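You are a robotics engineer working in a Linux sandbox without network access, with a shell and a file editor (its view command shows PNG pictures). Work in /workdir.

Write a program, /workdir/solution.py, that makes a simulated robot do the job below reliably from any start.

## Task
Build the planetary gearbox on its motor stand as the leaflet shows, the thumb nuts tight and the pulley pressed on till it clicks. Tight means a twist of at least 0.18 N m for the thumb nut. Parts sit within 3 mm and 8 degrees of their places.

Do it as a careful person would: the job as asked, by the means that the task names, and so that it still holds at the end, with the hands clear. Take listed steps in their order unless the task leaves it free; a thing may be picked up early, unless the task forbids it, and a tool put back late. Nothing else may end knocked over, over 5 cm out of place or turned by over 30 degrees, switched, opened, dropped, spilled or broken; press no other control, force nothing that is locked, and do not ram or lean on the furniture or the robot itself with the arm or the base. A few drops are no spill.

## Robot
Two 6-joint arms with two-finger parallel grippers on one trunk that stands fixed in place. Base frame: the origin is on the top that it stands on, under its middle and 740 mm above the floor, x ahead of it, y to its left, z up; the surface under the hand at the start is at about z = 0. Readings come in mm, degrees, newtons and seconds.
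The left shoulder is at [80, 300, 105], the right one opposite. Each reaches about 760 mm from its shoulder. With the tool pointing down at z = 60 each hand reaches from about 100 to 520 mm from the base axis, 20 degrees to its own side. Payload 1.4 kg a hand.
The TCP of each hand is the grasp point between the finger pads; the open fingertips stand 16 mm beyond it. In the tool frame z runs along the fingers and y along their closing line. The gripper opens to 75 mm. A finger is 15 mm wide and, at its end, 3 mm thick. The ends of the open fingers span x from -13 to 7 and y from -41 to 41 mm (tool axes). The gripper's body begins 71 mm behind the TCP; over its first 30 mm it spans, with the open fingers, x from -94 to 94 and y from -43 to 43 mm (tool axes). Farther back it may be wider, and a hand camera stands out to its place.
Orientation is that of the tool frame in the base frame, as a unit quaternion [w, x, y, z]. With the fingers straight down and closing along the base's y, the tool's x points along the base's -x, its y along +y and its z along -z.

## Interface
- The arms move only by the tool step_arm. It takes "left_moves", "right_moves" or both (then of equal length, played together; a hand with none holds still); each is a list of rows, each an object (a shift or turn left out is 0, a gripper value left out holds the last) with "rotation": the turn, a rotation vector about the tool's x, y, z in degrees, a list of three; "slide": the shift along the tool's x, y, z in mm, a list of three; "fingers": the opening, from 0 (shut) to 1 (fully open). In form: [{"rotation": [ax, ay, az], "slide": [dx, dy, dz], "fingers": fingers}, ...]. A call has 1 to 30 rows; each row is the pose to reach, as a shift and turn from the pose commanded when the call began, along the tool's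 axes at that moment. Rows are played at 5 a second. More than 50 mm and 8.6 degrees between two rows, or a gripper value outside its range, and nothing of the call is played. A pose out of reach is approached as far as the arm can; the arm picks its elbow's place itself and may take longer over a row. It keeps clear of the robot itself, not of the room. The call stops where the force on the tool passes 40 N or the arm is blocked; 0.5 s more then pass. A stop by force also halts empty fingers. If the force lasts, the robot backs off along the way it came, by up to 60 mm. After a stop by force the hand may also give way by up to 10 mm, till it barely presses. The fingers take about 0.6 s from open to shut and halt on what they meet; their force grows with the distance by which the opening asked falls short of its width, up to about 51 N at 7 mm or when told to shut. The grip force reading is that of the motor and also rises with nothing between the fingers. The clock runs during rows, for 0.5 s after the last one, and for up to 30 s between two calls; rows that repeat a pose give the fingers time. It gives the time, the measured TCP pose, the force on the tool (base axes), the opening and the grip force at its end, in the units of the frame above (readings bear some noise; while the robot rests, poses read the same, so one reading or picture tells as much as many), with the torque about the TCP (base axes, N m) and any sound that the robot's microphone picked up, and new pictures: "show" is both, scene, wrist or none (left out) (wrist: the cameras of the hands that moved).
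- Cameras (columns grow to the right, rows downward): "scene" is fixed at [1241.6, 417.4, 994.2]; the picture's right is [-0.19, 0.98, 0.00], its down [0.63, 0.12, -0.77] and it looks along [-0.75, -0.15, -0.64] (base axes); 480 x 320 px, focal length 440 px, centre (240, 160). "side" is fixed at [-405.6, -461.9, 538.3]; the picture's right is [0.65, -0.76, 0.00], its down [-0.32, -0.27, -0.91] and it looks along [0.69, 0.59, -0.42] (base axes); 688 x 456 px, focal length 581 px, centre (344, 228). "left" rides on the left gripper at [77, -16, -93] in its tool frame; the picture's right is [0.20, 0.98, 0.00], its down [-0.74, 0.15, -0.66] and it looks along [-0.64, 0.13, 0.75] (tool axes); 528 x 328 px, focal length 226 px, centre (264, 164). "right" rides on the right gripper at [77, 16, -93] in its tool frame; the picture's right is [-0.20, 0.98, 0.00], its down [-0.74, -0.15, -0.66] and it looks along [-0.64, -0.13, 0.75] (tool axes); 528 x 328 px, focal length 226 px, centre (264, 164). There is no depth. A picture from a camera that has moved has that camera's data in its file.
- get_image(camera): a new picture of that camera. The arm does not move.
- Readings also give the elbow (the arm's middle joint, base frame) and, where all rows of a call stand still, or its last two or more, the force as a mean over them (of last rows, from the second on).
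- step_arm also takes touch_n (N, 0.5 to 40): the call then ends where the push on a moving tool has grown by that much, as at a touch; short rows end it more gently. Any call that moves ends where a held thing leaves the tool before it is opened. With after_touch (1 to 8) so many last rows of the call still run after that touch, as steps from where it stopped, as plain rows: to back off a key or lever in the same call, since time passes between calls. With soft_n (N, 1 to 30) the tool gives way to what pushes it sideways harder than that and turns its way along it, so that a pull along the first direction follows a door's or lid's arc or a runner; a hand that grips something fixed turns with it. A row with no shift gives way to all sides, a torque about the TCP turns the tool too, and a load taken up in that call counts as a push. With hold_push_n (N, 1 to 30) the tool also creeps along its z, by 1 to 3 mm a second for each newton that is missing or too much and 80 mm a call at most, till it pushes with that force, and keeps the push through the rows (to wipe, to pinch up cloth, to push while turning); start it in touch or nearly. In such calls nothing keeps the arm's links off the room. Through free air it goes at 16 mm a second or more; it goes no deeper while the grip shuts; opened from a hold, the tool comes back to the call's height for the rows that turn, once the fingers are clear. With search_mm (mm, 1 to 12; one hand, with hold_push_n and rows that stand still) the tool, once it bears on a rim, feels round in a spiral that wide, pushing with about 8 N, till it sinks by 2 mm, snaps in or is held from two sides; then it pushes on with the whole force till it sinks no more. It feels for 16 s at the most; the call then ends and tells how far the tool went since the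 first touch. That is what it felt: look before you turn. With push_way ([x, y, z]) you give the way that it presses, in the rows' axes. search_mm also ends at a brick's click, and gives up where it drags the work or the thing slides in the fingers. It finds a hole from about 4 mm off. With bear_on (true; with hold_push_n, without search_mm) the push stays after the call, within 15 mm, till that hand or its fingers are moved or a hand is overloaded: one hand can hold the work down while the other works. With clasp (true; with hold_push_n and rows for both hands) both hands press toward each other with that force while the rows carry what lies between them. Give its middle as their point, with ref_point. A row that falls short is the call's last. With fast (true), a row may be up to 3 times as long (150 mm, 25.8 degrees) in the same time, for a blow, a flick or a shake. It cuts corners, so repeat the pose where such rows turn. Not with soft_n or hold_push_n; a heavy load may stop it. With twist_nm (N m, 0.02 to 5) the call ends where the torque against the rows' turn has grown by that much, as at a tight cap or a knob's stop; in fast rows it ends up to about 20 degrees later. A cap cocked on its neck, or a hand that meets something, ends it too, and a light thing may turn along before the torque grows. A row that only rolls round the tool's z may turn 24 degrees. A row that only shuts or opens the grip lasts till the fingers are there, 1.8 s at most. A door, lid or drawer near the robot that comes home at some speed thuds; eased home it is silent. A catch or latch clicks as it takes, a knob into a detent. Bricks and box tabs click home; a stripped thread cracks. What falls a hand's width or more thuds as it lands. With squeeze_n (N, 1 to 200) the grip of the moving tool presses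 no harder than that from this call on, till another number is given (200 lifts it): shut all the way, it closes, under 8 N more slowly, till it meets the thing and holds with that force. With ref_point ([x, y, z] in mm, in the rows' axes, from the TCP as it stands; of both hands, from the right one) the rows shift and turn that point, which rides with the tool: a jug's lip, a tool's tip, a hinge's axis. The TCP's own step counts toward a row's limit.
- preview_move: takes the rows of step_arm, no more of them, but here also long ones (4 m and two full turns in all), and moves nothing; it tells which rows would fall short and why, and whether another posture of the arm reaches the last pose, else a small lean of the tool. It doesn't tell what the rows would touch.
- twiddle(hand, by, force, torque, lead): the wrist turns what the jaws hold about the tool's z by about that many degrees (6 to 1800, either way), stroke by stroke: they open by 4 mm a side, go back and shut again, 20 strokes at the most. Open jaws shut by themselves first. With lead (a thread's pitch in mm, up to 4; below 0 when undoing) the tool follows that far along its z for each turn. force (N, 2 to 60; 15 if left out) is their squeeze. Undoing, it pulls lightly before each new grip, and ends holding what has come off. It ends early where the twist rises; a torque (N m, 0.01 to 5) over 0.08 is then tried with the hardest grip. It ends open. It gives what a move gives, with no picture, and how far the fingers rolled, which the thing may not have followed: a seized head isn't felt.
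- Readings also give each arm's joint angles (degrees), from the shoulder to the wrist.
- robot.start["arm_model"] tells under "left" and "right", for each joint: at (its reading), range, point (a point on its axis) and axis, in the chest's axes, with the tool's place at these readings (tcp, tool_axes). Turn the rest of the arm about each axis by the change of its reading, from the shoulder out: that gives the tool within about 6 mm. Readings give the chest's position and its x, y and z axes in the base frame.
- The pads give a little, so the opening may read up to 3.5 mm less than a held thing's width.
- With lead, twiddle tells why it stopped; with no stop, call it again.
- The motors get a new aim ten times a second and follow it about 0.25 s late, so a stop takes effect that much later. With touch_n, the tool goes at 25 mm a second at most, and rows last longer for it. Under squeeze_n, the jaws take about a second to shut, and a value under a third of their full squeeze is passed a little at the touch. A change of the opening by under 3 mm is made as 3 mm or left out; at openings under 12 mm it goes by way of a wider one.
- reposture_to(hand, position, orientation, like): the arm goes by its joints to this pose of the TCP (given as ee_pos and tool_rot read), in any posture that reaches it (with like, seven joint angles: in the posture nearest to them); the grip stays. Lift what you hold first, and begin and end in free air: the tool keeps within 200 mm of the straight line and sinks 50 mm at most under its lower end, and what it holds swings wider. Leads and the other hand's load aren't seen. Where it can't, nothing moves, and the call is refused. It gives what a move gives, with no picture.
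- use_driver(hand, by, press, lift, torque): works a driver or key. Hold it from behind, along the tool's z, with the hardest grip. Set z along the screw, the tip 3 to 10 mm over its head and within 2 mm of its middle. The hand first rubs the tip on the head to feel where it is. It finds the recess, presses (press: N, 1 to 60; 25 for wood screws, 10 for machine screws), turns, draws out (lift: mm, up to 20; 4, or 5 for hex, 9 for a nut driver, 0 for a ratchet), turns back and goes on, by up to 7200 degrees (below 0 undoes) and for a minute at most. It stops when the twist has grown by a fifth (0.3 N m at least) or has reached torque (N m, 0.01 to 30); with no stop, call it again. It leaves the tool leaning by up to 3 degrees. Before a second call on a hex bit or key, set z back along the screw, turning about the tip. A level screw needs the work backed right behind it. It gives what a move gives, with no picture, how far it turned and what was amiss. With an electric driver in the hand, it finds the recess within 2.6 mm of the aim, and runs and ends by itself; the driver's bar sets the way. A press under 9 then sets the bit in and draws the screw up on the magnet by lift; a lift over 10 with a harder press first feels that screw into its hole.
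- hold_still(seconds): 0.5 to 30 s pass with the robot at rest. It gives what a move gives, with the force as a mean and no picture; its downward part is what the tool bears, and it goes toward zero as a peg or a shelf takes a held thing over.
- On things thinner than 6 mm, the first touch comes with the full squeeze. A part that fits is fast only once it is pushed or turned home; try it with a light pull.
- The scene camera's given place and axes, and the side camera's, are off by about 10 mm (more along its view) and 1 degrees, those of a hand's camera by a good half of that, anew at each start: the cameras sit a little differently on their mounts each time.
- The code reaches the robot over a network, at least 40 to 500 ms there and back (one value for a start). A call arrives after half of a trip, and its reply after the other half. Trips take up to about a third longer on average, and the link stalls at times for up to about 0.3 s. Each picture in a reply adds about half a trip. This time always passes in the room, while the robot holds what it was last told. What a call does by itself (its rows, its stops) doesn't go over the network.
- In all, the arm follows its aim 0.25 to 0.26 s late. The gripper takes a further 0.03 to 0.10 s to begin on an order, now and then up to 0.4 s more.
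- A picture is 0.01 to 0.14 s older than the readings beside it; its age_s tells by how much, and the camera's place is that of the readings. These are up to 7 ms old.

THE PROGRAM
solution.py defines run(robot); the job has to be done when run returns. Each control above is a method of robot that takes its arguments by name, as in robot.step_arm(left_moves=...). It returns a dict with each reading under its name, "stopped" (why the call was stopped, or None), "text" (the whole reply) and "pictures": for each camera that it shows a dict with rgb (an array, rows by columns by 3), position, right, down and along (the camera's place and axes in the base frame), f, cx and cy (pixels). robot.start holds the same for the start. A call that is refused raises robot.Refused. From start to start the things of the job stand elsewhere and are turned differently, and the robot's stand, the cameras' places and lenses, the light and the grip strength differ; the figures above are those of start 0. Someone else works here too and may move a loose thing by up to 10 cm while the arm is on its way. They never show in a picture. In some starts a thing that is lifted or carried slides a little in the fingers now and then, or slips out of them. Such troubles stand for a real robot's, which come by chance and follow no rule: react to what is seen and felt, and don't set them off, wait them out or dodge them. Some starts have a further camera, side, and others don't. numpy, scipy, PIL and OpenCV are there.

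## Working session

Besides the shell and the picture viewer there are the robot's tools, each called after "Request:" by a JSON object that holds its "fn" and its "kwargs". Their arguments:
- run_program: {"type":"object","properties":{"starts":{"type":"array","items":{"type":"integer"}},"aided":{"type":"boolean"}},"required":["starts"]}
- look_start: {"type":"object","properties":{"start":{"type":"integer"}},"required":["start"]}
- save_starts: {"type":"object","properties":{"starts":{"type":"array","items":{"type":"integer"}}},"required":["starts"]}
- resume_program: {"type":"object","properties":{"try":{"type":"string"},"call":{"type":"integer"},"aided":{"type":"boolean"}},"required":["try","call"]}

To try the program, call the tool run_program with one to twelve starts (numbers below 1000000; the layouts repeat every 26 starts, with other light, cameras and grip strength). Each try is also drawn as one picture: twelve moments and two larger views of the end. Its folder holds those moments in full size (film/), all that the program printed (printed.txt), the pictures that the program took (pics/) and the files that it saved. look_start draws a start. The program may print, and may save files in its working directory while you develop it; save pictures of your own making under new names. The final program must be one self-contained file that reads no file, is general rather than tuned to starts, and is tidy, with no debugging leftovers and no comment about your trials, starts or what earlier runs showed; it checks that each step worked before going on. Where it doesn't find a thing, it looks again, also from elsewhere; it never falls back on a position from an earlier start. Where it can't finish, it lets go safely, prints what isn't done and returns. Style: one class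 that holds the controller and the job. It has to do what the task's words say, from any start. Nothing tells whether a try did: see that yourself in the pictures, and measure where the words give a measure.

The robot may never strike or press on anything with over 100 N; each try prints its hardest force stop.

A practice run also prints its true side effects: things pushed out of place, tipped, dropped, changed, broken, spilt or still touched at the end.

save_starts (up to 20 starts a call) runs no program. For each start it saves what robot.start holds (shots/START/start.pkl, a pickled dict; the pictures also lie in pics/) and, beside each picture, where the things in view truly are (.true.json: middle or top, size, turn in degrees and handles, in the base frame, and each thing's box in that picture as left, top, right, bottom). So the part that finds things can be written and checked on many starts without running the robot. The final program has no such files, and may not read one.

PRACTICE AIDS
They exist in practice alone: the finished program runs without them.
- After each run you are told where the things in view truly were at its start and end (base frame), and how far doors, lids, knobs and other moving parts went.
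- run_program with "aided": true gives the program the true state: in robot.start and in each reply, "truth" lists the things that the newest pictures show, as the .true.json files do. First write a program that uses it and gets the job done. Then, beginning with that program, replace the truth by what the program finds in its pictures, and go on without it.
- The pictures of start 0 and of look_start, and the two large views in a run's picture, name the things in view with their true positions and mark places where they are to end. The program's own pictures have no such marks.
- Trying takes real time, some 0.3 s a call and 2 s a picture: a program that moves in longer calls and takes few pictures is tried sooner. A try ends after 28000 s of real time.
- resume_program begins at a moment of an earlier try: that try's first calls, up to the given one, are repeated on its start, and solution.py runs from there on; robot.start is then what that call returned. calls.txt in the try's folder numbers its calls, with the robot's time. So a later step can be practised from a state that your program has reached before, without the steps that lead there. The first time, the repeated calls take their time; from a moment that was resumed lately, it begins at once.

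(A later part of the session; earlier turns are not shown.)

View /workdir/runs/049_start112/film.png

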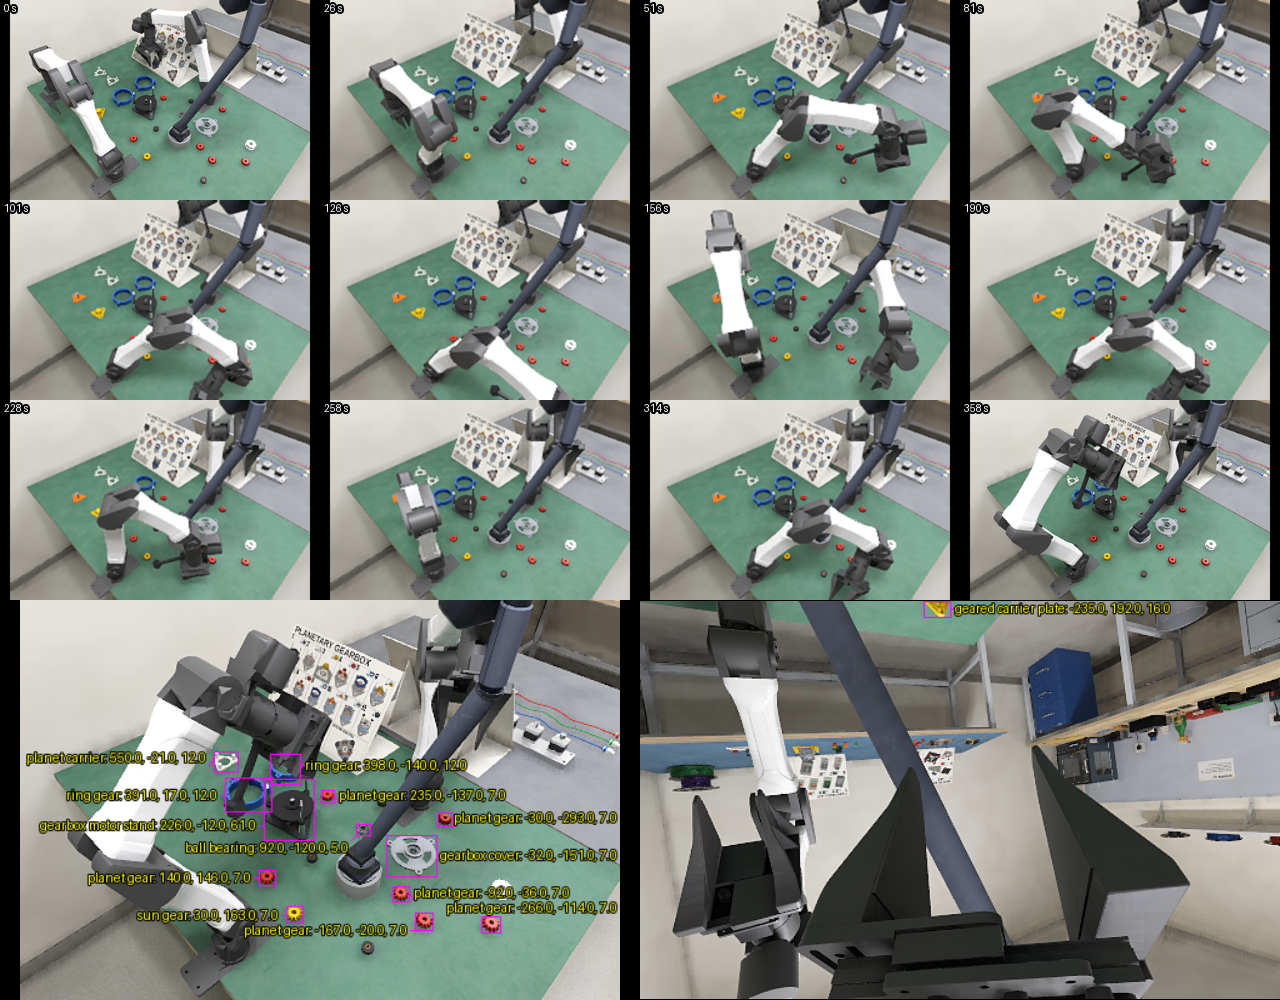

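```bash
cd /workdir; head -1 runs/049_start121/printed.txt | tr ' ' '\n' | grep -A1 "stan\|ring" | tr '\n' ' '; echo; grep -v "stroke \|BAD\|wriggle\|sink\|line up\|seen" runs/049_start121/printed.txt | cut -c1-200 | sed -n 3,90p; sed -n 1,52p src/c_hand.py; sed -n 86,159p src/c_hand.py
```

```text
ring(191,442)[15 0] ring(393,442)[16 1] stan(214,285)[13 0] 
  grasp ring left at [191. 442.] cost 1.4 tilt 0 direct True q [-38.  -2. 124.  54.  89.  19.]
    width 9.2 inhand [-0.42  0.16  0.74 -0.06  0.05 -0.11]
  TRUE stand [227.5  283.82] 179.0 ring(-5.6 -1.1 120.0 y-6 t2)
== fail1 call 86 t=322 real 242 cpu 32
Step 6 (ring): the ring does not go into its seat.
  TRUE stand [233.49 286.55] -177.0 ring(0.6 5.8 106.0 y-9 t8)
== fail2 call 136 t=539 real 414 cpu 41
Step 6 (ring): the ring does not go into its seat.
    #142 put down tilt 0 [-0.14 -0.36 -0.35  0.12  0.26  0.05] 
  grasp ring left at [228. 518.] cost 0.1 tilt 0 direct True q [-40.  -3. 125.  54.  89. -64.]
    width 9.6 inhand [-0.46  1.94  0.22  0.16 -0.05 -0.36]
  TRUE stand [232.49 286.55] -177.0 ring(0.2 1.9 122.0 y-7 t0)
== fail3 call 194 t=774 real 597 cpu 57
Step 6 (ring): the ring does not go into its seat.
  TRUE stand [232.49 286.55] -177.0 ring(-0.9 2.0 122.0 y-6 t0)
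== fail4 call 239 t=970 real 772 cpu 64
Step 6 (ring): the ring does not go into its seat.
    #245 put down tilt 0 [ 1.65 -0.7  -0.03  0.01  0.07 -0.03] 
  grasp ring left at [229. 460.] cost 0.1 tilt 0 direct True q [-29. -11. 132.  55.  88. -55.]
    width 9.2 inhand [-0.3  -0.37  0.41 -0.03  0.32  0.17]
  TRUE stand [232.49 286.55] -177.0 ring(-4.0 -1.9 121.0 y-7 t2)
== fail5 call 303 t=1224 real 1000 cpu 84
Step 6 (ring): the ring does not go into its seat.
  TRUE stand [232.49 286.55] -177.0 ring(-4.0 -1.9 120.0 y-7 t2)
== fail6 call 346 t=1415 real 1173 cpu 90
Step 6 (ring): the ring does not go into its seat.
    #352 put down tilt 0 [-0.66  0.52  2.71  0.24  0.54 -0.1 ] 
  grasp ring left at [234. 457.] cost 0.1 tilt 0 direct True q [-27.  -5. 127.  55.  89. -35.]
    width 9.6 inhand [ 0.78 -0.63 -0.36 -0.12 -0.24 -0.49]
  TRUE stand [232.5 284. ] 180.0 ring(-0.7 0.3 122.0 y-6 t0)
== fail7 call 413 t=1666 real 1404 cpu 103
Step 6 (ring): the ring does not go into its seat.
  TRUE stand [232.5 284. ] 180.0 ring(1.3 2.3 122.0 y-6 t1)
== fail8 call 458 t=1859 real 1583 cpu 107
Step 6 (ring): the ring does not go into its seat.
    #464 put down tilt 0 [-0.66 -0.31 -0.18  0.09  0.07  0.04] 
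  grasp ring left at [230. 461.] cost 0.1 tilt 0 direct True q [-31. -16. 136.  57.  89. -84.]
    width 9.2 inhand [ 0.36 -0.26  0.09 -0.21 -0.05 -0.31]
  TRUE stand [232.5 284. ] 180.0 ring(-1.7 1.3 122.0 y-6 t0)
== fail9 call 512 t=2084 real 1784 cpu 122
Step 6 (ring): the ring does not go into its seat.
  TRUE stand [232.5 284. ] 180.0 ring(0.3 -0.7 122.0 y-6 t0)
== fail10 call 557 t=2278 real 1966 cpu 127
Step 6 (ring): the ring does not go into its seat.
    #563 put down tilt 0 [-1.14  1.26  0.01  0.12  0.39 -0.03] 
  TRUE stand [232.5 284. ] 180.0 
== end call 567 t=2306 real 1988 cpu 131
  grasp ring left at [232. 459.] cost 0.1 tilt 0 direct True q [-32. -17. 137.  57.  89. -90.]
    width 9.2 inhand [-1.29  3.   -1.18 -0.16  0.05 -4.18]
    #598 free [-0.22 -0.16 -3.12 -0.01 -0.1  -0.06] true [ -0.7   -0.46 -24.5   -0.  ]
  TRUE stand [233.5 283. ] 180.0 ring(0.8 -0.4 56.0 y-0 t0)
== 12 call 598 t=2388 real 2050 cpu 141
  grasp cover left at [393.  64.] cost 1.1 tilt 0 direct True q [29. 33. 81. 62. 87. 75.]
    width 39.6 inhand [-0.4  -1.36 -0.76 -0.15  0.14 -0.02]
    #622 free [ 0.07  0.79 -2.53  0.33 -0.27 -0.1 ] true [ -1.06   0.9  -24.    -0.  ]
  TRUE stand [233.5 283. ] 180.0 ring(-0.2 -0.4 56.0 y-0 t0) cove(-0.2 -1.4 81.0 y-0 t0)
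== 14 call 622 t=2447 real 2102 cpu 147
   spans [('l', -28, 60.0), ('r', 45, 75.0), ('l', 45, 60.0), ('l', -15, 110.0), ('l', 38, 155.0), ('l', 30, 175.0), ('l', 20, 205.0), ('l', 0, 240.0), ('l', 10, 220.0)]
  TRUE stand [233.5 283. ] 180.0 ring(-0.2 -0.4 56.0 y-0 t0) cove(-0.2 -1.4 81.0 y-0 t0)
== fail11 call 625 t=2455 real 2106 cpu 152
   spans [('l', -28, 60.0), ('r', 45, 75.0), ('l', 45, 60.0), ('l', -15, 110.0), ('l', 38, 155.0), ('l', 30, 175.0), ('l', 20, 205.0), ('l', 0, 240.0), ('l', 10, 220.0)]
  TRUE stand [233.5 283. ] 180.0 ring(-0.2 -0.4 56.0 y-0 t0) cove(-0.2 -1.4 81.0 y-0 t0)
== fail12 call 630 t=2467 real 2113 cpu 156
   spans [('l', -28, 60.0), ('r', 45, 75.0), ('l', 45, 60.0), ('l', -15, 110.0), ('l', 38, 155.0), ('l', 30, 175.0), ('l', 20, 205.0), ('l', 0, 240.0), ('l', 10, 220.0)]
  grasp nut left at [ 38. 131.] cost 0.9 tilt 0 direct True q [ 83. -21. 141.  55.  87.  79.]
    width 24.4 inhand [-0.8  -0.07  0.76 -0.3   0.19 -0.4 ]
    #654 free [ 0.45 -0.74  6.85 -0.26 -0.75  1.58] 
   spans [('l', -28, 60.0), ('r', 45, 75.0), ('l', 45, 60.0), ('l', -15, 105.0), ('l', 38, 155.0), ('l', 30, 175.0), ('l', 20, 205.0), ('l', 0, 240.0), ('l', 10, 220.0)]
    #654 strokes left tilt 10 span 220  
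    #709 twists [0.0, 0.11, 0.2, 0.44] friction [0.13 0.13 0.13 0.12 0.12 0.12 0.13 0.13 0.13]  true [([227.0, 285.0, 61.0], -6.0, 0)]
  TRUE stand [237.44 283.9 ] 174.0 ring(1.2 0.3 56.0 y-0 t0) cove(0.3 -0.8 81.0 y1 t0)
== 15 call 712 t=2672 real 2337 cpu 187
  TRUE stand [237.44 283.9 ] 174.0 ring(1.2 0.3 56.0 y-0 t0) cove(0.3 -0.8 81.0 y1 t0)

# ---------------------------------------------------------------- the robot

JOINTS = [0, 1, 3, 4, 5, 6]
FRICTION = np.array([0.3, 0.8, 0.5, 0.6, 0.75, 0.45])  # degrees of command that a joint ignores
STIFFNESS = np.array([80, 80, 80, 10, 10, 10]) * 1000.  # N mm a radian
SAG = np.array([0.1, 0.4, 0.6, 0.6, 0.2, 0.2])  # degrees by which a joint may give unread as the arm stretches
FULL_OPENING, FULL_SQUEEZE = 75., 200
TILTS = (-36, -28, -15, 0, 10, 20, 30, 38, 45)
DRAWN_IN, REARED = (-25., 112., 82., 90., 0.), (-25., 72., 84., 90., 0.)  # postures of all joints but the first
DOWN = np.diag([-1., 1., -1., 1.])
# Sections of a finger in the tool frame: z, back and front x, inner and outer y.
FINGER = np.array([[-63, -84.4, 0.0, 3.9, 29.3], [-51, -67.0, 4.4, 3.2, 25.1], [-36, -51.2, 6.4, 2.4, 17.1],
                   [-21, -37.5, 6.0, 1.3, 11.0], [-9, -26.7, 5.5, 0.6, 7.0], [-1, -19.8, 5.8, 0.2, 5.6],
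                   [5, -14.2, 5.8, 0, 4.5], [10, -9.7, 5.9, 0, 3.6], [15, -5.0, 5.8, 0, 2.7]])
TIP = np.array([0.4, 0., 15.])
PINCH = np.array([-1.5, 0., 10.])
# Spheres (x, y, z, radius) round the gripper's body, and round the mast between the arms.
GRIPPER = np.array([[-44, 0, -130, 42], [-44, 0, -90, 32], [25, 0, -115, 16]]
                   + [[x, y, -82, 22] for x in (-74, -44, -12) for y in (-28, 0, 28)], float)
MAST = np.array([[*p, 25, 27] for p in circle(27, n=8)] + [[0, 0, 75, 45]]
                + [[-0.3 * (z - 70), 0, z, 30] for z in range(110, 660, 25)], float)
FOOT = np.array([48., 98., 62.])  # half the size of the box round an arm's foot, and its height
# The coarse hulls by which the robot keeps a hand off itself: spheres on the hand (the camera's as on the right one)
# and on a finger, and rods (two ends and a radius) on the mast.
HAND_HULL = np.array([[-49, 0, -191, 46], [-26, 0, -79, 49], [-82, -27, -74, 24], [-82, 27, -74, 24],
                      [87, 17, -111, 19], [88, 32, -102, 7]], float)
FINGER_HULL = np.array([[-5, -1, -12, 21], [-2, 15, -56, 19], [-61, -2, -60, 38]], float)
MAST_HULL = np.array([[-3, 0, 30, -3, 0, 32, 48], [10, 0, 77, -219, 0, 591, 16]], float)


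def finger_rings(opening):
    rings = np.array([[[back, inner, z], [front, inner, z], [front, outer, z], [back, 0.8 * outer + 0.2 * inner, z]]
                      for z, back, front, inner, outer in FINGER]) + (0, opening / 2, 0)
    return rings, (rings * (1, -1, 1))[:, ::-1]


@functools.cache
def finger_spheres(opening):
    """Points on both fingers' surfaces, closer together towards the tips."""
    spheres = []
    for z in np.r_[np.arange(-63, -20, 7), np.arange(-16, 0, 4), 3, 6, 9, 12, 15]:
        back, front, inner, outer = (np.interp(z, FINGER[:, 0], FINGER[:, c]) for c in range(1, 5))
        radius = (outer - inner) / 2
        middle = opening / 2 + inner + radius
        row = np.linspace(back + radius, front - radius, int((front - back) / (radius + 1.5)) + 1)
        spheres += [[x, side * middle, min(z, TIP[2] - radius), radius] for x in row for side in (-1, 1)]
    return np.array(spheres)


def leant(tilt):
    """The tool's turn when it points down, leant about its closing line so that it reaches farther."""


def within_row_limits(start, poses, pace):
    """The poses, with more put before any that is farther off than one row may go, and which pose each leads to."""
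    rows, sources = [], []
    for i, (before, after) in enumerate(zip([start, *poses], poses)):
        step = gap(before, after)
        count = int(max(length(step[:3]) / 49, np.degrees(length(step[3:])) / 8.4) / pace) + 1
        rows += list(before @ pose(np.linspace(0, 1, count + 1)[1:, None] * step))
        sources += [i] * count
    return np.array(rows), sources


def chain(arm, q):
    """How each link is displaced from the arm model's posture, at joint angles q."""
    angle = np.radians(q - arm.at)[..., None, None]
    R = np.eye(3) + np.sin(angle) * arm.cross + (1 - np.cos(angle)) * (arm.cross @ arm.cross)
    T = np.zeros(R.shape[:-2] + (4, 4))
    T[..., :3, :3], T[..., 3, 3] = R, 1
    T[..., :3, 3] = arm.pivots - (R @ arm.pivots[..., None])[..., 0]
    for j in range(1, 6):
        T[..., j, :, :] = T[..., j - 1, :, :] @ T[..., j, :, :]
    return T


def hand_hull(arm, q, opening):
    """The centres and radii of the hand's coarse hull at joint angles q."""
    finger = FINGER_HULL + (0, opening / 2, 0, 0)
    spheres = np.vstack([HAND_HULL * (1, np.sign(arm.told[1, 3]), 1, 1), finger, finger * (1, -1, 1, 1)])
    return apply(chain(arm, q)[..., 5, :, :] @ arm.home, spheres[:, :3]), spheres[:, 3]


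def arm_hull(arm, q):
    """The rods round an arm's foot, shoulder and upper arm at joint angles q."""
    links = chain(arm, q) @ inv(chain(arm, np.zeros(6))) @ arm.foot
    rods = [(arm.foot, (0, -69, 37), (0, 69, 37), 39), (arm.foot, (0, 0, 96), (0, 0, 98), 54),
            (links[..., 0, :, :], (-17, -9, 130), (22, 0, 98), 39),
            (links[..., 1, :, :], (24, 0, 112), (-7, 0, 351), 37)]
    return [(*np.moveaxis(apply(T, np.array([a, b], float)), -2, 0), radius) for T, a, b, radius in rods]


def from_rod(points, a, b, radius):
    offsets, way = points - a[..., None, :], (b - a)[..., None, :]
    along = np.clip((offsets * way).sum(-1) / (way * way).sum(-1), 0, 1)
    return length(offsets - along[..., None] * way) - radius


def joint_twists(arm, links, about):
    """How the point about moves and the tool turns for a radian of each joint."""
    axes = (links[..., :3, :3] @ arm.axes[..., None])[..., 0]
    pivots = (links[..., :3, :3] @ arm.pivots[..., None])[..., 0] + links[..., :3, 3]
    return np.swapaxes(np.concatenate([np.cross(axes, about[..., None, :] - pivots), axes], -1), -1, -2)


def solve_joints(arm, goals, q, low, high, firmness=200., rounds=25):
    """Joint angles for tool poses, begun at q, and by how much they miss; firmness weighs the turn."""
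    q = np.clip(np.broadcast_to(q, goals.shape[:-2] + (6,)), low, high)
    weights = np.array([1, 1, 1, firmness, firmness, firmness])
    for _ in range(rounds):
        links = chain(arm, q)
        T = links[..., 5, :, :] @ arm.home
        miss = (T[..., :3, :3] @ gap(T, goals).reshape(q.shape[:-1] + (2, 3, 1))[..., 0].swapaxes(-1, -2))
        miss = miss.swapaxes(-1, -2).reshape(q.shape) * weights
        if np.abs(miss).max() < 0.01:
            break
        J = joint_twists(arm, links, T[..., :3, 3]) * weights[:, None]
        pull = (miss[..., None, :] @ J)[..., 0, :]
        J = J * ~(((q <= low) & (pull < 0)) | ((q >= high) & (pull > 0)))[..., None, :]
        Jt = np.swapaxes(J, -1, -2)
        damping = (20 + 10 * length(miss))[..., None, None] * np.eye(6)
        step = np.degrees(np.linalg.solve(Jt @ J + damping, Jt @ miss[..., None]))[..., 0]
        q = np.clip(q + step / np.maximum(1, np.abs(step).max(-1, keepdims=True) / 25), low, high)
    return q, length(miss)
```

```bash
cd /workdir; grep -l "would meet the robot" runs/04[0-9]*/printed.txt runs/03[5-9]*/printed.txt; grep -c "held up" runs/04[56]*/printed.txt | grep -v ":0"; ls runs/049_start112/pics | tail -12; cat runs/049_start112/pics/$(ls runs/049_start112/pics | grep right.json | tail -1); cat src/e_filter.py | sed -n 1,60p
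```

```text
runs/040_start37/printed.txt
runs/041_start37/printed.txt
runs/042_start60/printed.txt
runs/042_start95/printed.txt
runs/049_start107/printed.txt
runs/049_start112/printed.txt
runs/045_start112/printed.txt:5
runs/046_start116/printed.txt:3
runs/046_start117/printed.txt:1
runs/046_start127/printed.txt:3
117_left.json
117_left.png
119_left.json
119_left.png
122_left.json
122_left.png
129_left.json
129_left.png
136_left.json
136_left.png
141_right.json
141_right.png
{"position": [-244.8, 45.0, 102.6], "right": [-0.9824, 0.1476, 0.1143], "down": [0.1327, 0.1212, 0.9837], "along": [0.1313, 0.9816, -0.1387], "f": 226.4, "cx": 264.0, "cy": 164.0, "age_s": 0.03}
# ---------------------------------------------------------------- the job

SLOTS = 44
CELL = 10.
HOVER = 14.
OVER_PLANETS = 25.  # how far above its seat a ring is still clear of the planets
HANDY = 600.  # up to how far from an arm's foot any part can be gripped
BRIM, OVERHEAD = 20., 290.  # how far things beside the mat may jut over its edge, and how high they mostly are
SEATED = 2.6  # a part that seems no higher than this over its seat is home
# How a part may have shifted unnoticed since it was last seen.
ON_MAT, IN_SEAT = np.diag(spread(2, 2, 0, 0, 0, 3)), np.diag(spread(0.2, 0.2, 0.2, 0.2, 0.2, 2))
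GRID = np.stack(np.mgrid[-700:1000:CELL, -1100:1100:CELL, 0:1], -1)[:, :, 0]  # the cells of the map of the mat


def cell_of(points):
    cells = np.round((points[..., :2] - GRID[0, 0, :2]) / CELL).astype(int)
    return tuple(np.moveaxis(np.clip(cells, 0, np.array(GRID.shape[:2]) - 1), -1, 0))


class Job:
    """The controller and the job. A step that may be tried anew raises RuntimeError, a vain search LookupError."""

    def __init__(self, robot):
        self.robot = robot
        self.shapes = {kind: build_shape(kind, entry) for kind, entry in catalogue().items()}
        self.sought = list(self.shapes.values())
        self.covariance = np.zeros((6 * SLOTS, 6 * SLOTS))
        self.troubles = (RuntimeError, ValueError, cv2.error, robot.Refused)
        self.nodes, self.parts, self.built, self.stand, self.seat = [], [], [], None, None
        self.active, self.heard, self.spent, self.node_count, self.heading = None, '', set(), 0, 0.
        self.mat = np.zeros(GRID.shape[:2], bool)
        self.sharpness, self.searched = np.zeros((2,) + self.mat.shape)
        self.off_mat = np.zeros(self.mat.shape)
        self.random = np.random.default_rng(0)
        self.arms = [self.make_arm(side, robot.start) for side in ('left', 'right')]
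        self.note(robot.start)

    def make_arm(self, side, start):
        model, chest = start['arm_model'][side], np.array(start['chest position'])
        pivots, axes = np.array(model['point'])[JOINTS] + chest, unit(np.array(model['axis'])[JOINTS])
        low, high = np.array(model['range'])[JOINTS].T
        low[2] = 10
        foot = place(*pivots[0, :2])
        told = inv(self.read_pose(start, side)) @ make_view(start['pictures'][side]).told
        at = np.array(model['at'])[JOINTS]
        return self.add_node(
            np.eye(4), None, (0.5, 0.5, 0.5, 0.2, 0.2, 0.2), side=side, at=at, q=at, pivots=pivots, axes=axes,
            cross=cross_matrix(axes), low=low, high=high, foot=foot, told=told, mount=told, load=None,
            home=axes_pose(model['tool_axes'], model['tcp'] + chest), command=self.read_pose(start, side),
            mat_colour=np.array([-0.27, -0.16]),
            base=self.add_node(foot, None, (8, 8, 6, 0.3, 0.3, 0.3)),
            wrist=self.add_node(np.eye(4), None, (1.2, 1, 2, 0.4, 0.4, 0.4)),
            zeros=self.add_node(None, None, (1, 0.7, 0.7, 2.5, 2.5, 3.5), angles=np.zeros(6)))

    # -- the filter: every node is a pose relative to its parent, or an arm's joint zeros

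    def add_node(self, T, parent, sigmas, **more):
        """Gives a new node six of the filter's states; its number keeps it unequal to every other."""
        slot = min(set(range(SLOTS)) - {node.slot for node in self.nodes})
```

```bash
cd /workdir; sed -n 1,195p src/f_see.py; sed -n 60,153p src/e_filter.py
```

```text
    # -- seeing

    def picture(self, arm):
        view = make_view(self.robot.get_image(camera=arm.side)['pictures'][arm.side])
        view.read, view.q = arm.read, arm.q
        return view

    def look(self, arm, view=None):
        """Measures all parts that the hand's camera shows and finds new ones; gives those measured."""
        view = view or self.picture(arm)
        view.arm, view.fits = arm, {}
        mask_hand(view, arm.mount, arm.width)
        spheres = np.vstack([self.fixed_spheres(arm), np.column_stack(self.arm_spheres(arm, arm.q))[:4]])
        mask_spheres(view, apply(inv(self.where(arm) @ arm.mount), spheres[:, :3]), spheres[:, 3] + 8)
        view.labels, arm.mat_colour = colour_labels(view, arm.mat_colour)
        if self.built:
            self.follow_gearbox(view)
        camera = self.where(arm) @ arm.mount
        order = sorted(self.parts, key=lambda p: (p is not arm.load,
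                                                  length(gap(camera, self.where(p))[:3]) / p.shape.radius))
        seen = [part for part in order if self.track(view, part)]
        seen += self.discover(view, seen)
        for pair in itertools.combinations(self.loose(), 2):
            first, second = sorted(pair, key=lambda part: (part is self.stand, part.sharpest))
            apart = length(gap(first.T, second.T)[:2])
            if first in self.parts and apart < min(first.shape.radius, second.shape.radius):
                self.forget(first)
        self.chart(view)
        return [part for part in seen if part in self.parts]

    def blockers(self, view, part, T):
        """The parts that may hide some of this one, with their poses in the camera's frame."""
        def cone(shape, pose_):
            middle = apply(pose_, np.array([[0, 0, shape.height / 2]]))[0]
            return unit(middle), np.hypot(shape.radius, shape.height / 2) / length(middle)

        back = inv(self.where(view.arm) @ view.arm.mount)
        way, size = cone(part.shape, T)
        others = [(other.shape, back @ self.where(other)) for other in self.parts if other.slot != part.slot]
        return [(shape, B) for shape, B in others if length(cone(shape, B)[0] - way) < size + cone(shape, B)[1]
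                and length(B[:3, 3]) < length(T[:3, 3]) + shape.radius + part.shape.radius + 60]

    def match(self, view, part):
        """Fits a part's model near where it is expected; None where too little of it is in sight."""
        shape = part.shape
        T, J = self.relation(view.arm, part)
        scale = view.focal / length(T[:3, 3])
        if scale < 0.22 or in_sight(view, apply(T, shape.skin))[0].mean() < 0.2:
            return None
        blockers = self.blockers(view, part, T)
        doubt = J @ self.covariance @ J.T + part.slack + np.diag(spread(0.15, 0.15, 0.15, 0.15, 0.15, 0.15))
        turns = [0.]
        if shape.period and not part.turn_known:
            turns = wrap(np.arange(0, shape.period, max(7.5, 5 / scale)), shape.period)
            doubt[5] = doubt[:, 5] = 0
            doubt[5, 5] = np.radians(6) ** 2
        every = max(1, round(1 / scale))
        G = np.c_[np.eye(2), -T[:2, 3] / T[2, 3]] @ T[:3, :3] * view.focal / T[2, 3]
        scatter = G @ doubt[:3, :3] @ G.T + np.eye(2)
        reach = int(np.clip(3.5 * np.linalg.eigvalsh(scatter)[1] ** 0.5, 4, 45))
        shifts = np.stack(np.meshgrid(*[np.arange(-reach, reach + 1)] * 2), -1)
        unlikely = 0.008 * (shifts @ inv(scatter) * shifts).sum(-1)

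        def edges(A):
            i = contour(shape, A, every)
            i = i[unhidden(view, A, shape.points[i], [(shape, A)] + blockers)]
            return shape.points[i], shape.ways[i], shape.weights[i] * min(1, 0.6 * scale * every)

        trials = []
        for turn in turns:
            points, ways, weights = edges(T @ place(yaw=turn))
            if len(points) >= 20:
                pixels, normals = edge_pixels(view, T @ place(yaw=turn), points, ways)
                scores = shift_scores(view, pixels, normals, weights, reach) - unlikely
                trials.append((scores.max(), turn, shifts.reshape(-1, 2)[scores.argmax()]))
        fits = []
        for _, turn, shift in sorted(trials, key=lambda trial: -trial[0])[:3]:
            R, back = place(yaw=turn), adjoint(place(yaw=-turn))
            fit = Record(T=T @ pose(doubt[:, :3] @ G.T @ inv(scatter) @ shift) @ R)
            for widths in (2.5 * min(1, scale + 0.3), 1.5), (1.1, 0.8):
                model = edges(fit.T)
                if len(model[0]) < 20:
                    break
                fit = fit_edges(view, fit.T, *model, T @ R, inv(back @ doubt @ back.T), widths)
            else:
                skin = shape.skin[unhidden(view, fit.T, shape.skin, blockers)]
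                labels = view.labels[in_sight(view, apply(fit.T, skin))[1]]
                fit.exposed = len(skin) / len(shape.skin)
                fitting = labels != MAT if part.parent else np.isin(labels, [PLAIN] + KINDRED[shape.colour])
                fit.coloured, fit.pure = np.array([fitting.sum(), (labels == shape.colour).sum()]) / max(len(skin), 1)
                fit.turn, fit.scale, fit.points = turn, scale, model[0]
                fit.merit = fit.score - 0.002 * fit.surprise
                fit.good = (fit.score > (0.3 if part.parent else 0.4) and fit.coloured > 0.55
                            and (fit.surprise < 45 or fit.merit > 0.5))
                fits.append(fit)
        best = max(fits, key=lambda f: f.merit, default=None)
        return best if best and best.exposed > 0.15 else None

    def accept(self, view, part, fit):
        """Takes a fit into the filter, allowing for the errors that all its edges share."""
        shape, ray = part.shape, unit(inv(fit.T)[:3, 3])
        blur = (0.15 + 0.12 / fit.scale) / fit.scale
        shared = np.diag([blur] * 3 + [blur / shape.radius] * 3) ** 2
        shared[:3, :3] += np.outer(ray, ray) * (0.8 * blur * length(fit.T[:3, 3]) / shape.radius) ** 2
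        if shape.period and not part.turn_known:
            self.anchor(part, part.parent, fit.turn)
            self.loosen(part, 0, 0, 0, 0, 0, 10)
            needed = 1.25 if shape.radius < 20 else 0.5
            part.turn_known = fit.scale > needed and fit.exposed > 0.6
        soften = inv(np.eye(6) + fit.info @ shared)
        info, force = soften @ fit.info, soften @ fit.force
        T, J = self.relation(view.arm, part)
        pull = force + info @ gap(T, fit.T)

        def evidence(share):
            doubt = J @ self.covariance @ J.T + share * part.slack
            widened = np.eye(6) + info @ doubt
            return pull @ doubt @ inv(widened) @ pull - np.log(np.linalg.det(widened)) - 6 * (share > 0)

        fit.shifted = max((0, 0.03, 0.2, 1, 5), key=evidence)
        self.covariance[part.span, part.span] += fit.shifted * part.slack
        self.absorb(view.arm, part, fit.T, info, force)
        part.sharpest, part.misses = max(part.sharpest, fit.scale * fit.exposed), 0
        part.score = fit.score

    def mistaken(self, view, part, fit):
        """Whether a like kind fits a loose part better, once it shows more sharply than when it was last told apart."""
        if part.parent or part is self.stand or fit.scale * fit.exposed < 1.2 * part.told_apart:
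            return False
        part.told_apart = fit.scale * fit.exposed
        rivals = [self.match(view, Record(**dict(vars(part), shape=shape, turn_known=False)))
                  for shape in self.sought if shape is not part.shape
                  and shape.colour in KINDRED[part.shape.colour] and 0.75 < shape.radius / part.shape.radius < 1.33]
        return any(f and f.good and f.merit + 0.2 * f.pure > fit.merit + 0.2 * fit.pure + 0.05 for f in rivals)

    def track(self, view, part):
        """Measures a known part; a loose one that is plainly not where it was is forgotten."""
        if part.parent in self.arms and part.parent is not view.arm:
            return False
        fit = view.fits[part.slot] = self.match(view, part)
        if fit and fit.good and self.mistaken(view, part, fit):
            self.trace('MISTAKEN ' + part.kind)
            self.forget(part)
        elif fit and fit.good:
            self.accept(view, part, fit)
            return True
        elif fit and fit.exposed > 0.6 and fit.scale > 0.5 * min(part.sharpest, 1):
            part.misses += 1
            if part.parent is None and part is not self.stand and (fit.scale > 0.8 or part.misses > 1):
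                self.forget(part)
        return False

    def follow_gearbox(self, view):
        """Where the gearbox's top fits badly, tries whether the stand has been dragged, and goes with the best fit."""
        top = [part for part in self.built if part.shape.radius > 50][-1]
        first = self.match(view, top)
        if not first or first.scale < 0.6 or first.exposed < 0.3 or first.merit > 0.5:
            return
        before, covariance, trials = self.stand.T, self.covariance.copy(), []
        self.loosen(self.stand, 10, 10, 0, 0, 0, 4)
        for turn in range(-48, 49, 8):
            self.stand.T = before @ place(yaw=turn)
            fit = self.match(view, top)
            if fit and fit.good and fit.merit > max(first.merit + 0.12, 0.42):
                trials.append((fit, self.stand.T))
        if trials:
            fit, self.stand.T = max(trials, key=lambda trial: trial[0].merit)
            self.trace('DRAGGED %.2f %.2f' % (first.merit, fit.merit), gap(before, self.stand.T))
            self.accept(view, top, fit)
        else:
            self.stand.T, self.covariance = before, covariance

    def blobs(self, view, seen):
        """The patches on the mat that no measured part explains, nearest first."""
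        back = inv(self.where(view.arm) @ view.arm.mount)
        known = outline_mask(view, [apply(back @ self.where(part), part.shape.hull) for part in seen], 2)
        usable, found = view.free & ~known, []
        for mask in [view.labels != MAT] + [view.labels == colour for colour in (RED, ORANGE, YELLOW, BLUE)]:
            mask = np.uint8(mask & usable)
            for outline in cv2.findContours(mask, cv2.RETR_CCOMP, cv2.CHAIN_APPROX_SIMPLE)[0]:
                hull = cv2.convexHull(outline)
                area = cv2.contourArea(hull)
                if not 20 < area < 60000 or cv2.contourArea(outline, True) > 0:
                    continue
                inside = cv2.fillConvexPoly(np.zeros_like(mask), hull, 1)
                around = (cv2.dilate(inside, np.ones((9, 9), np.uint8)) > cv2.dilate(inside, np.ones((5, 5), np.uint8)))
                if (around & usable & (view.labels == MAT)).sum() < 0.5 * around.sum():
                    continue
                shares = np.bincount(view.labels[(inside & mask) > 0], minlength=6) * (0, 0.6, 1, 1, 1, 1)
                moments = cv2.moments(hull)
                middle = np.array([moments['m10'], moments['m01']]) / area
                found.append(Record(colour=shares.argmax(), middle=middle, hull=hull[:, 0], inside=inside > 0))
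        return sorted(found, key=lambda blob: blob.middle[1])

    def discover(self, view, seen):
        slot = min(set(range(SLOTS)) - {node.slot for node in self.nodes})
        self.node_count += 1
        node = Record(number=self.node_count, slot=slot, span=slice(6 * slot, 6 * slot + 6), T=T, parent=parent, **more)
        self.nodes.append(node)
        self.reset(node, spread(*sigmas) if T is not None else np.radians(sigmas) ** 2)
        return node

    def reset(self, node, variances):
        self.covariance[node.span] = self.covariance[:, node.span] = 0
        self.covariance[node.span, node.span] = np.diag(variances)

    def loosen(self, node, *sigmas):
        self.covariance[node.span, node.span] += np.diag(spread(*sigmas))

    def links(self, arm, q):
        return arm.base.T @ inv(arm.foot) @ chain(arm, q + arm.zeros.angles)

    def tool(self, arm, q):
        """Where the tool truly is at the joint readings q."""
        return self.links(arm, q)[..., 5, :, :] @ arm.home @ arm.wrist.T @ arm.T

    def joints(self, arm, goals, q, margin=0.5, **options):
        """The joint readings at which the tool is truly at the goals, and by how much it misses."""
        zeros = arm.zeros.angles
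        goals = arm.foot @ inv(arm.base.T) @ goals @ inv(arm.wrist.T @ arm.T)
        q, miss = solve_joints(arm, goals, q + zeros, arm.low + zeros + margin, arm.high + zeros - margin, **options)
        return q - zeros, miss

    def where(self, node):
        if node is None:
            return np.eye(4)
        return self.tool(node, node.q) if node in self.arms else self.where(node.parent) @ node.T

    def twists(self, node):
        """How each of the filter's states moves a node, in the base frame."""
        J = np.zeros((6, 6 * SLOTS)) if node is None or node in self.arms else self.twists(node.parent)
        if node is not None:
            J[:, node.span] = adjoint(self.where(node))
        if node in self.arms:
            J[:, node.wrist.span] = J[:, node.span]
            J[:, node.base.span] = adjoint(node.base.T)
            J[:, node.zeros.span] = joint_twists(node, self.links(node, node.q), np.zeros(3))
        return J

    def relation(self, frame, node):
        """A node's pose in a frame (or for an arm, in its camera's), and how the states move it there."""
        origin, W = self.where(frame) @ getattr(frame, 'mount', np.eye(4)), self.where(node)
        return inv(origin) @ W, adjoint(inv(W)) @ (self.twists(node) - self.twists(frame))

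    def absorb(self, frame, node, measured, info, force=0.):
        """Updates all states by one measurement of a node's pose in a frame."""
        total = np.zeros(6 * SLOTS)
        for _ in range(4):
            T, J = self.relation(frame, node)
            PJ = self.covariance @ J.T
            gain = PJ @ inv(np.eye(6) + info @ J @ PJ)
            steps = (gain @ (force + info @ (gap(T, measured) + J @ total)) - total).reshape(-1, 6)
            total += steps.ravel()
            poses = pose(steps)
            for other in self.nodes:
                if other.T is None:
                    other.angles = other.angles + np.degrees(steps[other.slot])
                else:
                    other.T = other.T @ poses[other.slot]
            if np.abs(steps).max() < 2:
                break
        self.covariance -= gain @ info @ PJ.T
        self.covariance = (self.covariance + self.covariance.T) / 2

    def anchor(self, node, parent, turn=0.):
        """Hands a node to another parent, or turns it about its axis, keeping what is known of it."""
        W = self.where(node) @ place(yaw=turn)
        F = np.eye(6 * SLOTS)
        F[node.span] = adjoint(inv(W)) @ (self.twists(node) - self.twists(parent))
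        self.covariance = F @ self.covariance @ F.T
        node.T, node.parent = inv(self.where(parent)) @ W, parent

    def assume(self, frame, node, T, *sigmas):
        self.absorb(frame, node, T, np.diag(1 / spread(*sigmas)))

    def add_part(self, shape, T, parent=None, sigmas=(150, 150, 0.05, 0.05, 0.05, 10)):
        part = self.add_node(T, parent, sigmas, kind=shape.kind, shape=shape,
                             turn_known=False, sharpest=0., told_apart=0., misses=0, slack=ON_MAT)
        self.parts.append(part)
        return part

    def forget(self, part):
        self.reset(part, np.zeros(6))
        self.parts.remove(part)
        self.nodes.remove(part)

    def loose(self, kind=None):
        return [part for part in self.parts if part.parent is None and kind in (None, part.kind)]
```

```bash
cd /workdir; sed -n 40,180p src/d_vision.py; grep -n "BAD\|grasp" runs/049_start121/printed.txt | head -20 | cut -c1-200; ls runs/049_start121/look | wc -l; grep -n get_image runs/049_start121/calls.txt | head -22 | awk '{print NR": "$0}' | tr '\n' ';'
```

```text
    """Which points of the camera's frame fall on the free part of the picture, and their pixels."""
    height, width = view.free.shape
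    pixels = np.round(project(view, points))
    inside = (points[..., 2] > 15) & (pixels > 2).all(-1) & (pixels < (width - 3, height - 3)).all(-1)
    column, row = np.moveaxis((pixels * inside[..., None]).astype(int), -1, 0)
    return inside & view.free[row, column], (row, column)


def outline_mask(view, groups, grow=0):
    """The pixels within the convex outline of each group of points of the camera's frame."""
    mask = np.zeros(view.free.shape, np.uint8)
    for points in groups:
        pixels = np.round(np.clip(project(view, points), -3000, 3000)).astype(np.int32)
        cv2.fillConvexPoly(mask, cv2.convexHull(pixels), 1)
    return cv2.dilate(mask, np.ones((2 * grow + 1,) * 2, np.uint8)) > 0


def unhidden(view, T, points, blockers):
    """The indices of the points of a part at T that are in sight and behind none of the blockers."""
    i = np.nonzero(in_sight(view, apply(T, points))[0])[0]
    for shape, B in blockers:
        back = inv(B @ shape.rest)
        i = i[~hidden(shape, apply(back @ T, points[i]), back[:3, 3])]
    return i


def contour(shape, T, every=1):
    """The indices of the model's edge points that face the camera as an outline or a crease."""
    rays = unit(inv(T)[:3, 3] - shape.points)
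    one, other = (shape.one * rays).sum(1) > 0, (shape.other * rays).sum(1) > 0
    showing = ((one ^ other) | (shape.crease & one)) & (np.abs((shape.ways * rays).sum(1)) < 0.95)
    return np.nonzero(showing)[0][::every]


def edge_pixels(view, T, points, ways):
    """Where edge points lie in the picture, and their normals there."""
    pixels = project(view, apply(T, points))
    along = unit(project(view, apply(T, points + 0.1 * ways)) - pixels)
    return pixels, along[:, ::-1] * (1, -1)


def doubled(normals):
    return np.c_[normals[:, 0] ** 2 - normals[:, 1] ** 2, 2 * normals[:, 0] * normals[:, 1]]


def shift_scores(view, pixels, normals, weights, reach):
    """How well edges lie on those of the picture, for every shift up to reach."""
    if not hasattr(view, 'edges'):
        strength = view.contrast / (view.contrast + 8) * view.free
        view.edges = cv2.GaussianBlur(view.grain * np.float32(strength[..., None]), (0, 0), 1)
    low = np.floor(pixels.min(0)).astype(int)
    size = np.ceil(pixels.max(0)).astype(int) - low + 1
    template = np.zeros((size[1], size[0], 2), np.float32)
    np.add.at(template, tuple(np.round(pixels - low).astype(int).T[::-1]), doubled(normals) * weights[:, None])
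    padded = cv2.copyMakeBorder(view.edges, *[reach] * 4, cv2.BORDER_CONSTANT)
    window = padded[low[1]:low[1] + size[1] + 2 * reach, low[0]:low[0] + size[0] + 2 * reach]
    return cv2.matchTemplate(window, template, cv2.TM_CCORR) / weights.sum()


def fit_edges(view, T, points, ways, weights, prior, prior_info, widths):
    """Moves the pose T till the edge points lie on the picture's edges, matching within ever fewer pixels."""
    rows = np.arange(len(points))
    for width in widths:
        pixels, normals = edge_pixels(view, T, points, ways)
        steps = np.arange(-np.ceil(2.5 * width) - 1, np.ceil(2.5 * width) + 1.01, 0.5)
        x, y = np.float32(pixels.T[..., None] + normals.T[..., None] * steps)
        profile = cv2.remap(view.light, x, y, cv2.INTER_CUBIC, borderMode=cv2.BORDER_REPLICATE)
        slope = length(profile[:, 2:] - profile[:, :-2])
        before, peak, after = slope[:, :-2], slope[:, 1:-1], slope[:, 2:]
        is_peak = (peak >= before) & (peak > after)
        offsets = steps[2:-2] + is_peak * 0.25 * (before - after) / np.minimum(before - 2 * peak + after, -1e-6)
        agreement = (cv2.remap(view.grain, x, y, cv2.INTER_LINEAR)[:, 2:-2] * doubled(normals)[:, None]).sum(2)
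        contrast = 1.1 * cv2.remap(view.contrast, x, y, cv2.INTER_LINEAR)[:, 2:-2]
        strength = is_peak * contrast ** 2 / (contrast ** 2 + 60) * np.clip(0.2 + agreement, 0, 1)
        seen = apply(T, points)
        pull = (np.c_[normals, -(normals * seen[:, :2]).sum(1) / seen[:, 2]] * view.focal / seen[:, 2:]) @ T[:3, :3]
        J = np.c_[pull, np.cross(points, pull)]
        step, away = np.zeros(6), gap(prior, T)
        for _ in range(4):
            misses = offsets - (J @ step)[:, None]
            liking = strength * np.exp(-0.5 * (misses / width) ** 2)
            best = (liking * np.minimum(contrast, 60) ** 0.5).argmax(1)
            trust = weights * liking[rows, best]
            info, force = (J.T * trust) @ J, J.T @ (trust * misses[rows, best])
            change = np.linalg.solve(info + prior_info, force - prior_info @ (away + step))
            step += change
        T = T @ pose(step)
    away = gap(prior, T)
    return Record(T=T, info=info, force=force - info @ change, score=trust.sum() / weights.sum(),
                  surprise=away @ prior_info @ away)


def finger_edges(opening, eye):
    """The fingers' outline as seen from the eye: points and directions in the tool frame."""
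    model = edge_model([loft(rings[1:], creased=False) for rings in finger_rings(opening)], 2.)
    i = contour(model, place(*-eye))
    i = i[model.points[i, 2] > FINGER[1, 0] + 0.1]
    return model.points[i], model.ways[i]


def find_mount(shots, told):
    """The camera's pose on the tool, from pictures of the fingers at known openings."""
    def outline(view, opening, T):
        points, ways = finger_edges(opening, inv(T)[:3, 3])
        i = in_sight(view, apply(T, points))[0]
        return points[i], ways[i], np.ones(i.sum())

    trials = []
    for depth in range(-27, 28, 3):
        T, scores = place(z=depth) @ inv(told), 0
        for view, opening in shots:
            points, ways, weights = outline(view, opening, T)
            near_tips = weights * (points[:, 2] > -35)
            scores = scores + shift_scores(view, *edge_pixels(view, T, points, ways), near_tips, 34)
        shift = (np.array(np.unravel_index(scores.argmax(), scores.shape))[::-1] - 34) * T[2, 3] / view.focal
        trials.append((scores.max(), place(*shift) @ T))
    T = max(trials, key=lambda trial: trial[0])[1]
    to_camera = adjoint(inv(told))
    prior_info = to_camera.T @ np.diag(1 / spread(4, 4, 9, 0.4, 0.4, 0.4)) @ to_camera
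    for width in 4, 3, 2, 1.5, 1, 0.8, 0.8:
        fits = [fit_edges(view, T, *outline(view, opening, T), T, 1e9 * np.eye(6), [width]) for view, opening in shots]
        T = T @ pose(np.linalg.solve(sum(f.info for f in fits) + prior_info,
                                     sum(f.force for f in fits) - prior_info @ gap(inv(told), T)))
    return inv(T)


def mask_hand(view, mount, opening):
    """Takes the gripper out of the free part of a hand camera's picture."""
    groups = [rings[k:k + 2].reshape(-1, 3) for rings in finger_rings(opening) for k in range(len(FINGER) - 1)]
    groups.append(np.array(list(itertools.product((-96, 12), (-70, 70), (-100, -64))), float))
    view.free &= ~outline_mask(view, [apply(inv(mount), points) for points in groups], 2)


def mask_spheres(view, centres, radii):
    """Takes what spheres in the camera's frame cover out of the free part of the picture."""
    height, width = view.free.shape
    pixels = np.stack(np.meshgrid(np.arange(2, width + 2, 4), np.arange(2, height + 2, 4)), -1) - view.centre
    rays = unit(np.dstack([pixels, np.full(pixels.shape[:2], view.focal)]))
    covered = (rays @ centres.T > np.sqrt(np.maximum(length(centres) ** 2 - radii ** 2, 100))).any(-1)
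    view.free &= ~covered.repeat(4, 0).repeat(4, 1)[:height, :width]

3:  grasp ring left at [191. 442.] cost 1.4 tilt 0 direct True q [-38.  -2. 124.  54.  89.  19.]
4:   look 20 BAD ['ring 0.28 c0.84 s2 e0.7 x1.4']
86:  grasp ring left at [228. 518.] cost 0.1 tilt 0 direct True q [-40.  -3. 125.  54.  89. -64.]
161:  grasp ring left at [229. 460.] cost 0.1 tilt 0 direct True q [-29. -11. 132.  55.  88. -55.]
162:   look 76 BAD ['ring 0.27 c0.83 s2 e0.7 x1.4']
239:  grasp ring left at [234. 457.] cost 0.1 tilt 0 direct True q [-27.  -5. 127.  55.  89. -35.]
318:  grasp ring left at [230. 461.] cost 0.1 tilt 0 direct True q [-31. -16. 136.  57.  89. -84.]
393:  grasp ring left at [232. 459.] cost 0.1 tilt 0 direct True q [-32. -17. 137.  57.  89. -90.]
407:   look 168 BAD ['ring 0.18 c0.47 s4 e0.8 x1.2']
411:  grasp cover left at [393.  64.] cost 1.1 tilt 0 direct True q [29. 33. 81. 62. 87. 75.]
419:   look 176 BAD ['cover 0.18 c0.81 s6 e0.9 x1.4']
424:   look 177 BAD ['cover 0.17 c0.80 s11 e0.9 x1.3']
428:   look 178 BAD ['cover 0.15 c0.75 s16 e1.0 x1.3']
430:   look 179 BAD ['cover 0.16 c0.78 s18 e0.9 x1.3']
434:   look 180 BAD ['cover 0.16 c0.74 s15 e1.0 x1.3']
436:  grasp nut left at [ 38. 131.] cost 0.9 tilt 0 direct True q [ 83. -21. 141.  55.  87.  79.]
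438:   look 184 BAD ['cover 0.14 c0.71 s10 e1.0 x1.3']
439:   look 185 BAD ['cover 0.11 c0.71 s7 e1.0 x1.4']
443:   look 186 BAD ['cover 0.11 c0.69 s3 e1.0 x1.5']
445:   look 187 BAD ['cover 0.12 c0.75 s12 e1.0 x1.3']
211
1: 2:2 6.8 s get_image;2: 4:4 11.3 s get_image;3: 6:6 15.1 s get_image;4: 8:8 19.7 s get_image;5: 11:11 32.5 s get_image;6: 14:14 44.8 s get_image;7: 16:16 49.4 s get_image;8: 18:18 53.1 s get_image;9: 20:20 59.5 s get_image;10: 22:22 66.3 s get_image;11: 24:24 70.1 s get_image;12: 26:26 75.7 s get_image;13: 29:29 85.1 s get_image;14: 31:31 90.9 s get_image;15: 33:33 98.5 s get_image;16: 36:36 110.4 s get_image;17: 38:38 115.4 s get_image;18: 41:41 122.0 s get_image;19: 45:45 133.9 s get_image;20: 47:47 139.6 s get_image;21: 49:49 144.8 s get_image;22: 51:51 150.2 s get_image;
```

```bash
cd /workdir; python3 - <<'EOF'
import cv2,numpy as np
ims=[cv2.resize(cv2.imread('runs/049_start121/look/%03d.jpg'%k),None,fx=0.75,fy=0.75,interpolation=cv2.INTER_AREA) for k in (18,19,20,21,23,76)]
cv2.imwrite('view/ring121.png',np.vstack([np.hstack(ims[i:i+2]) for i in (0,2,4)]))
EOF
```

```text
(no output)
```

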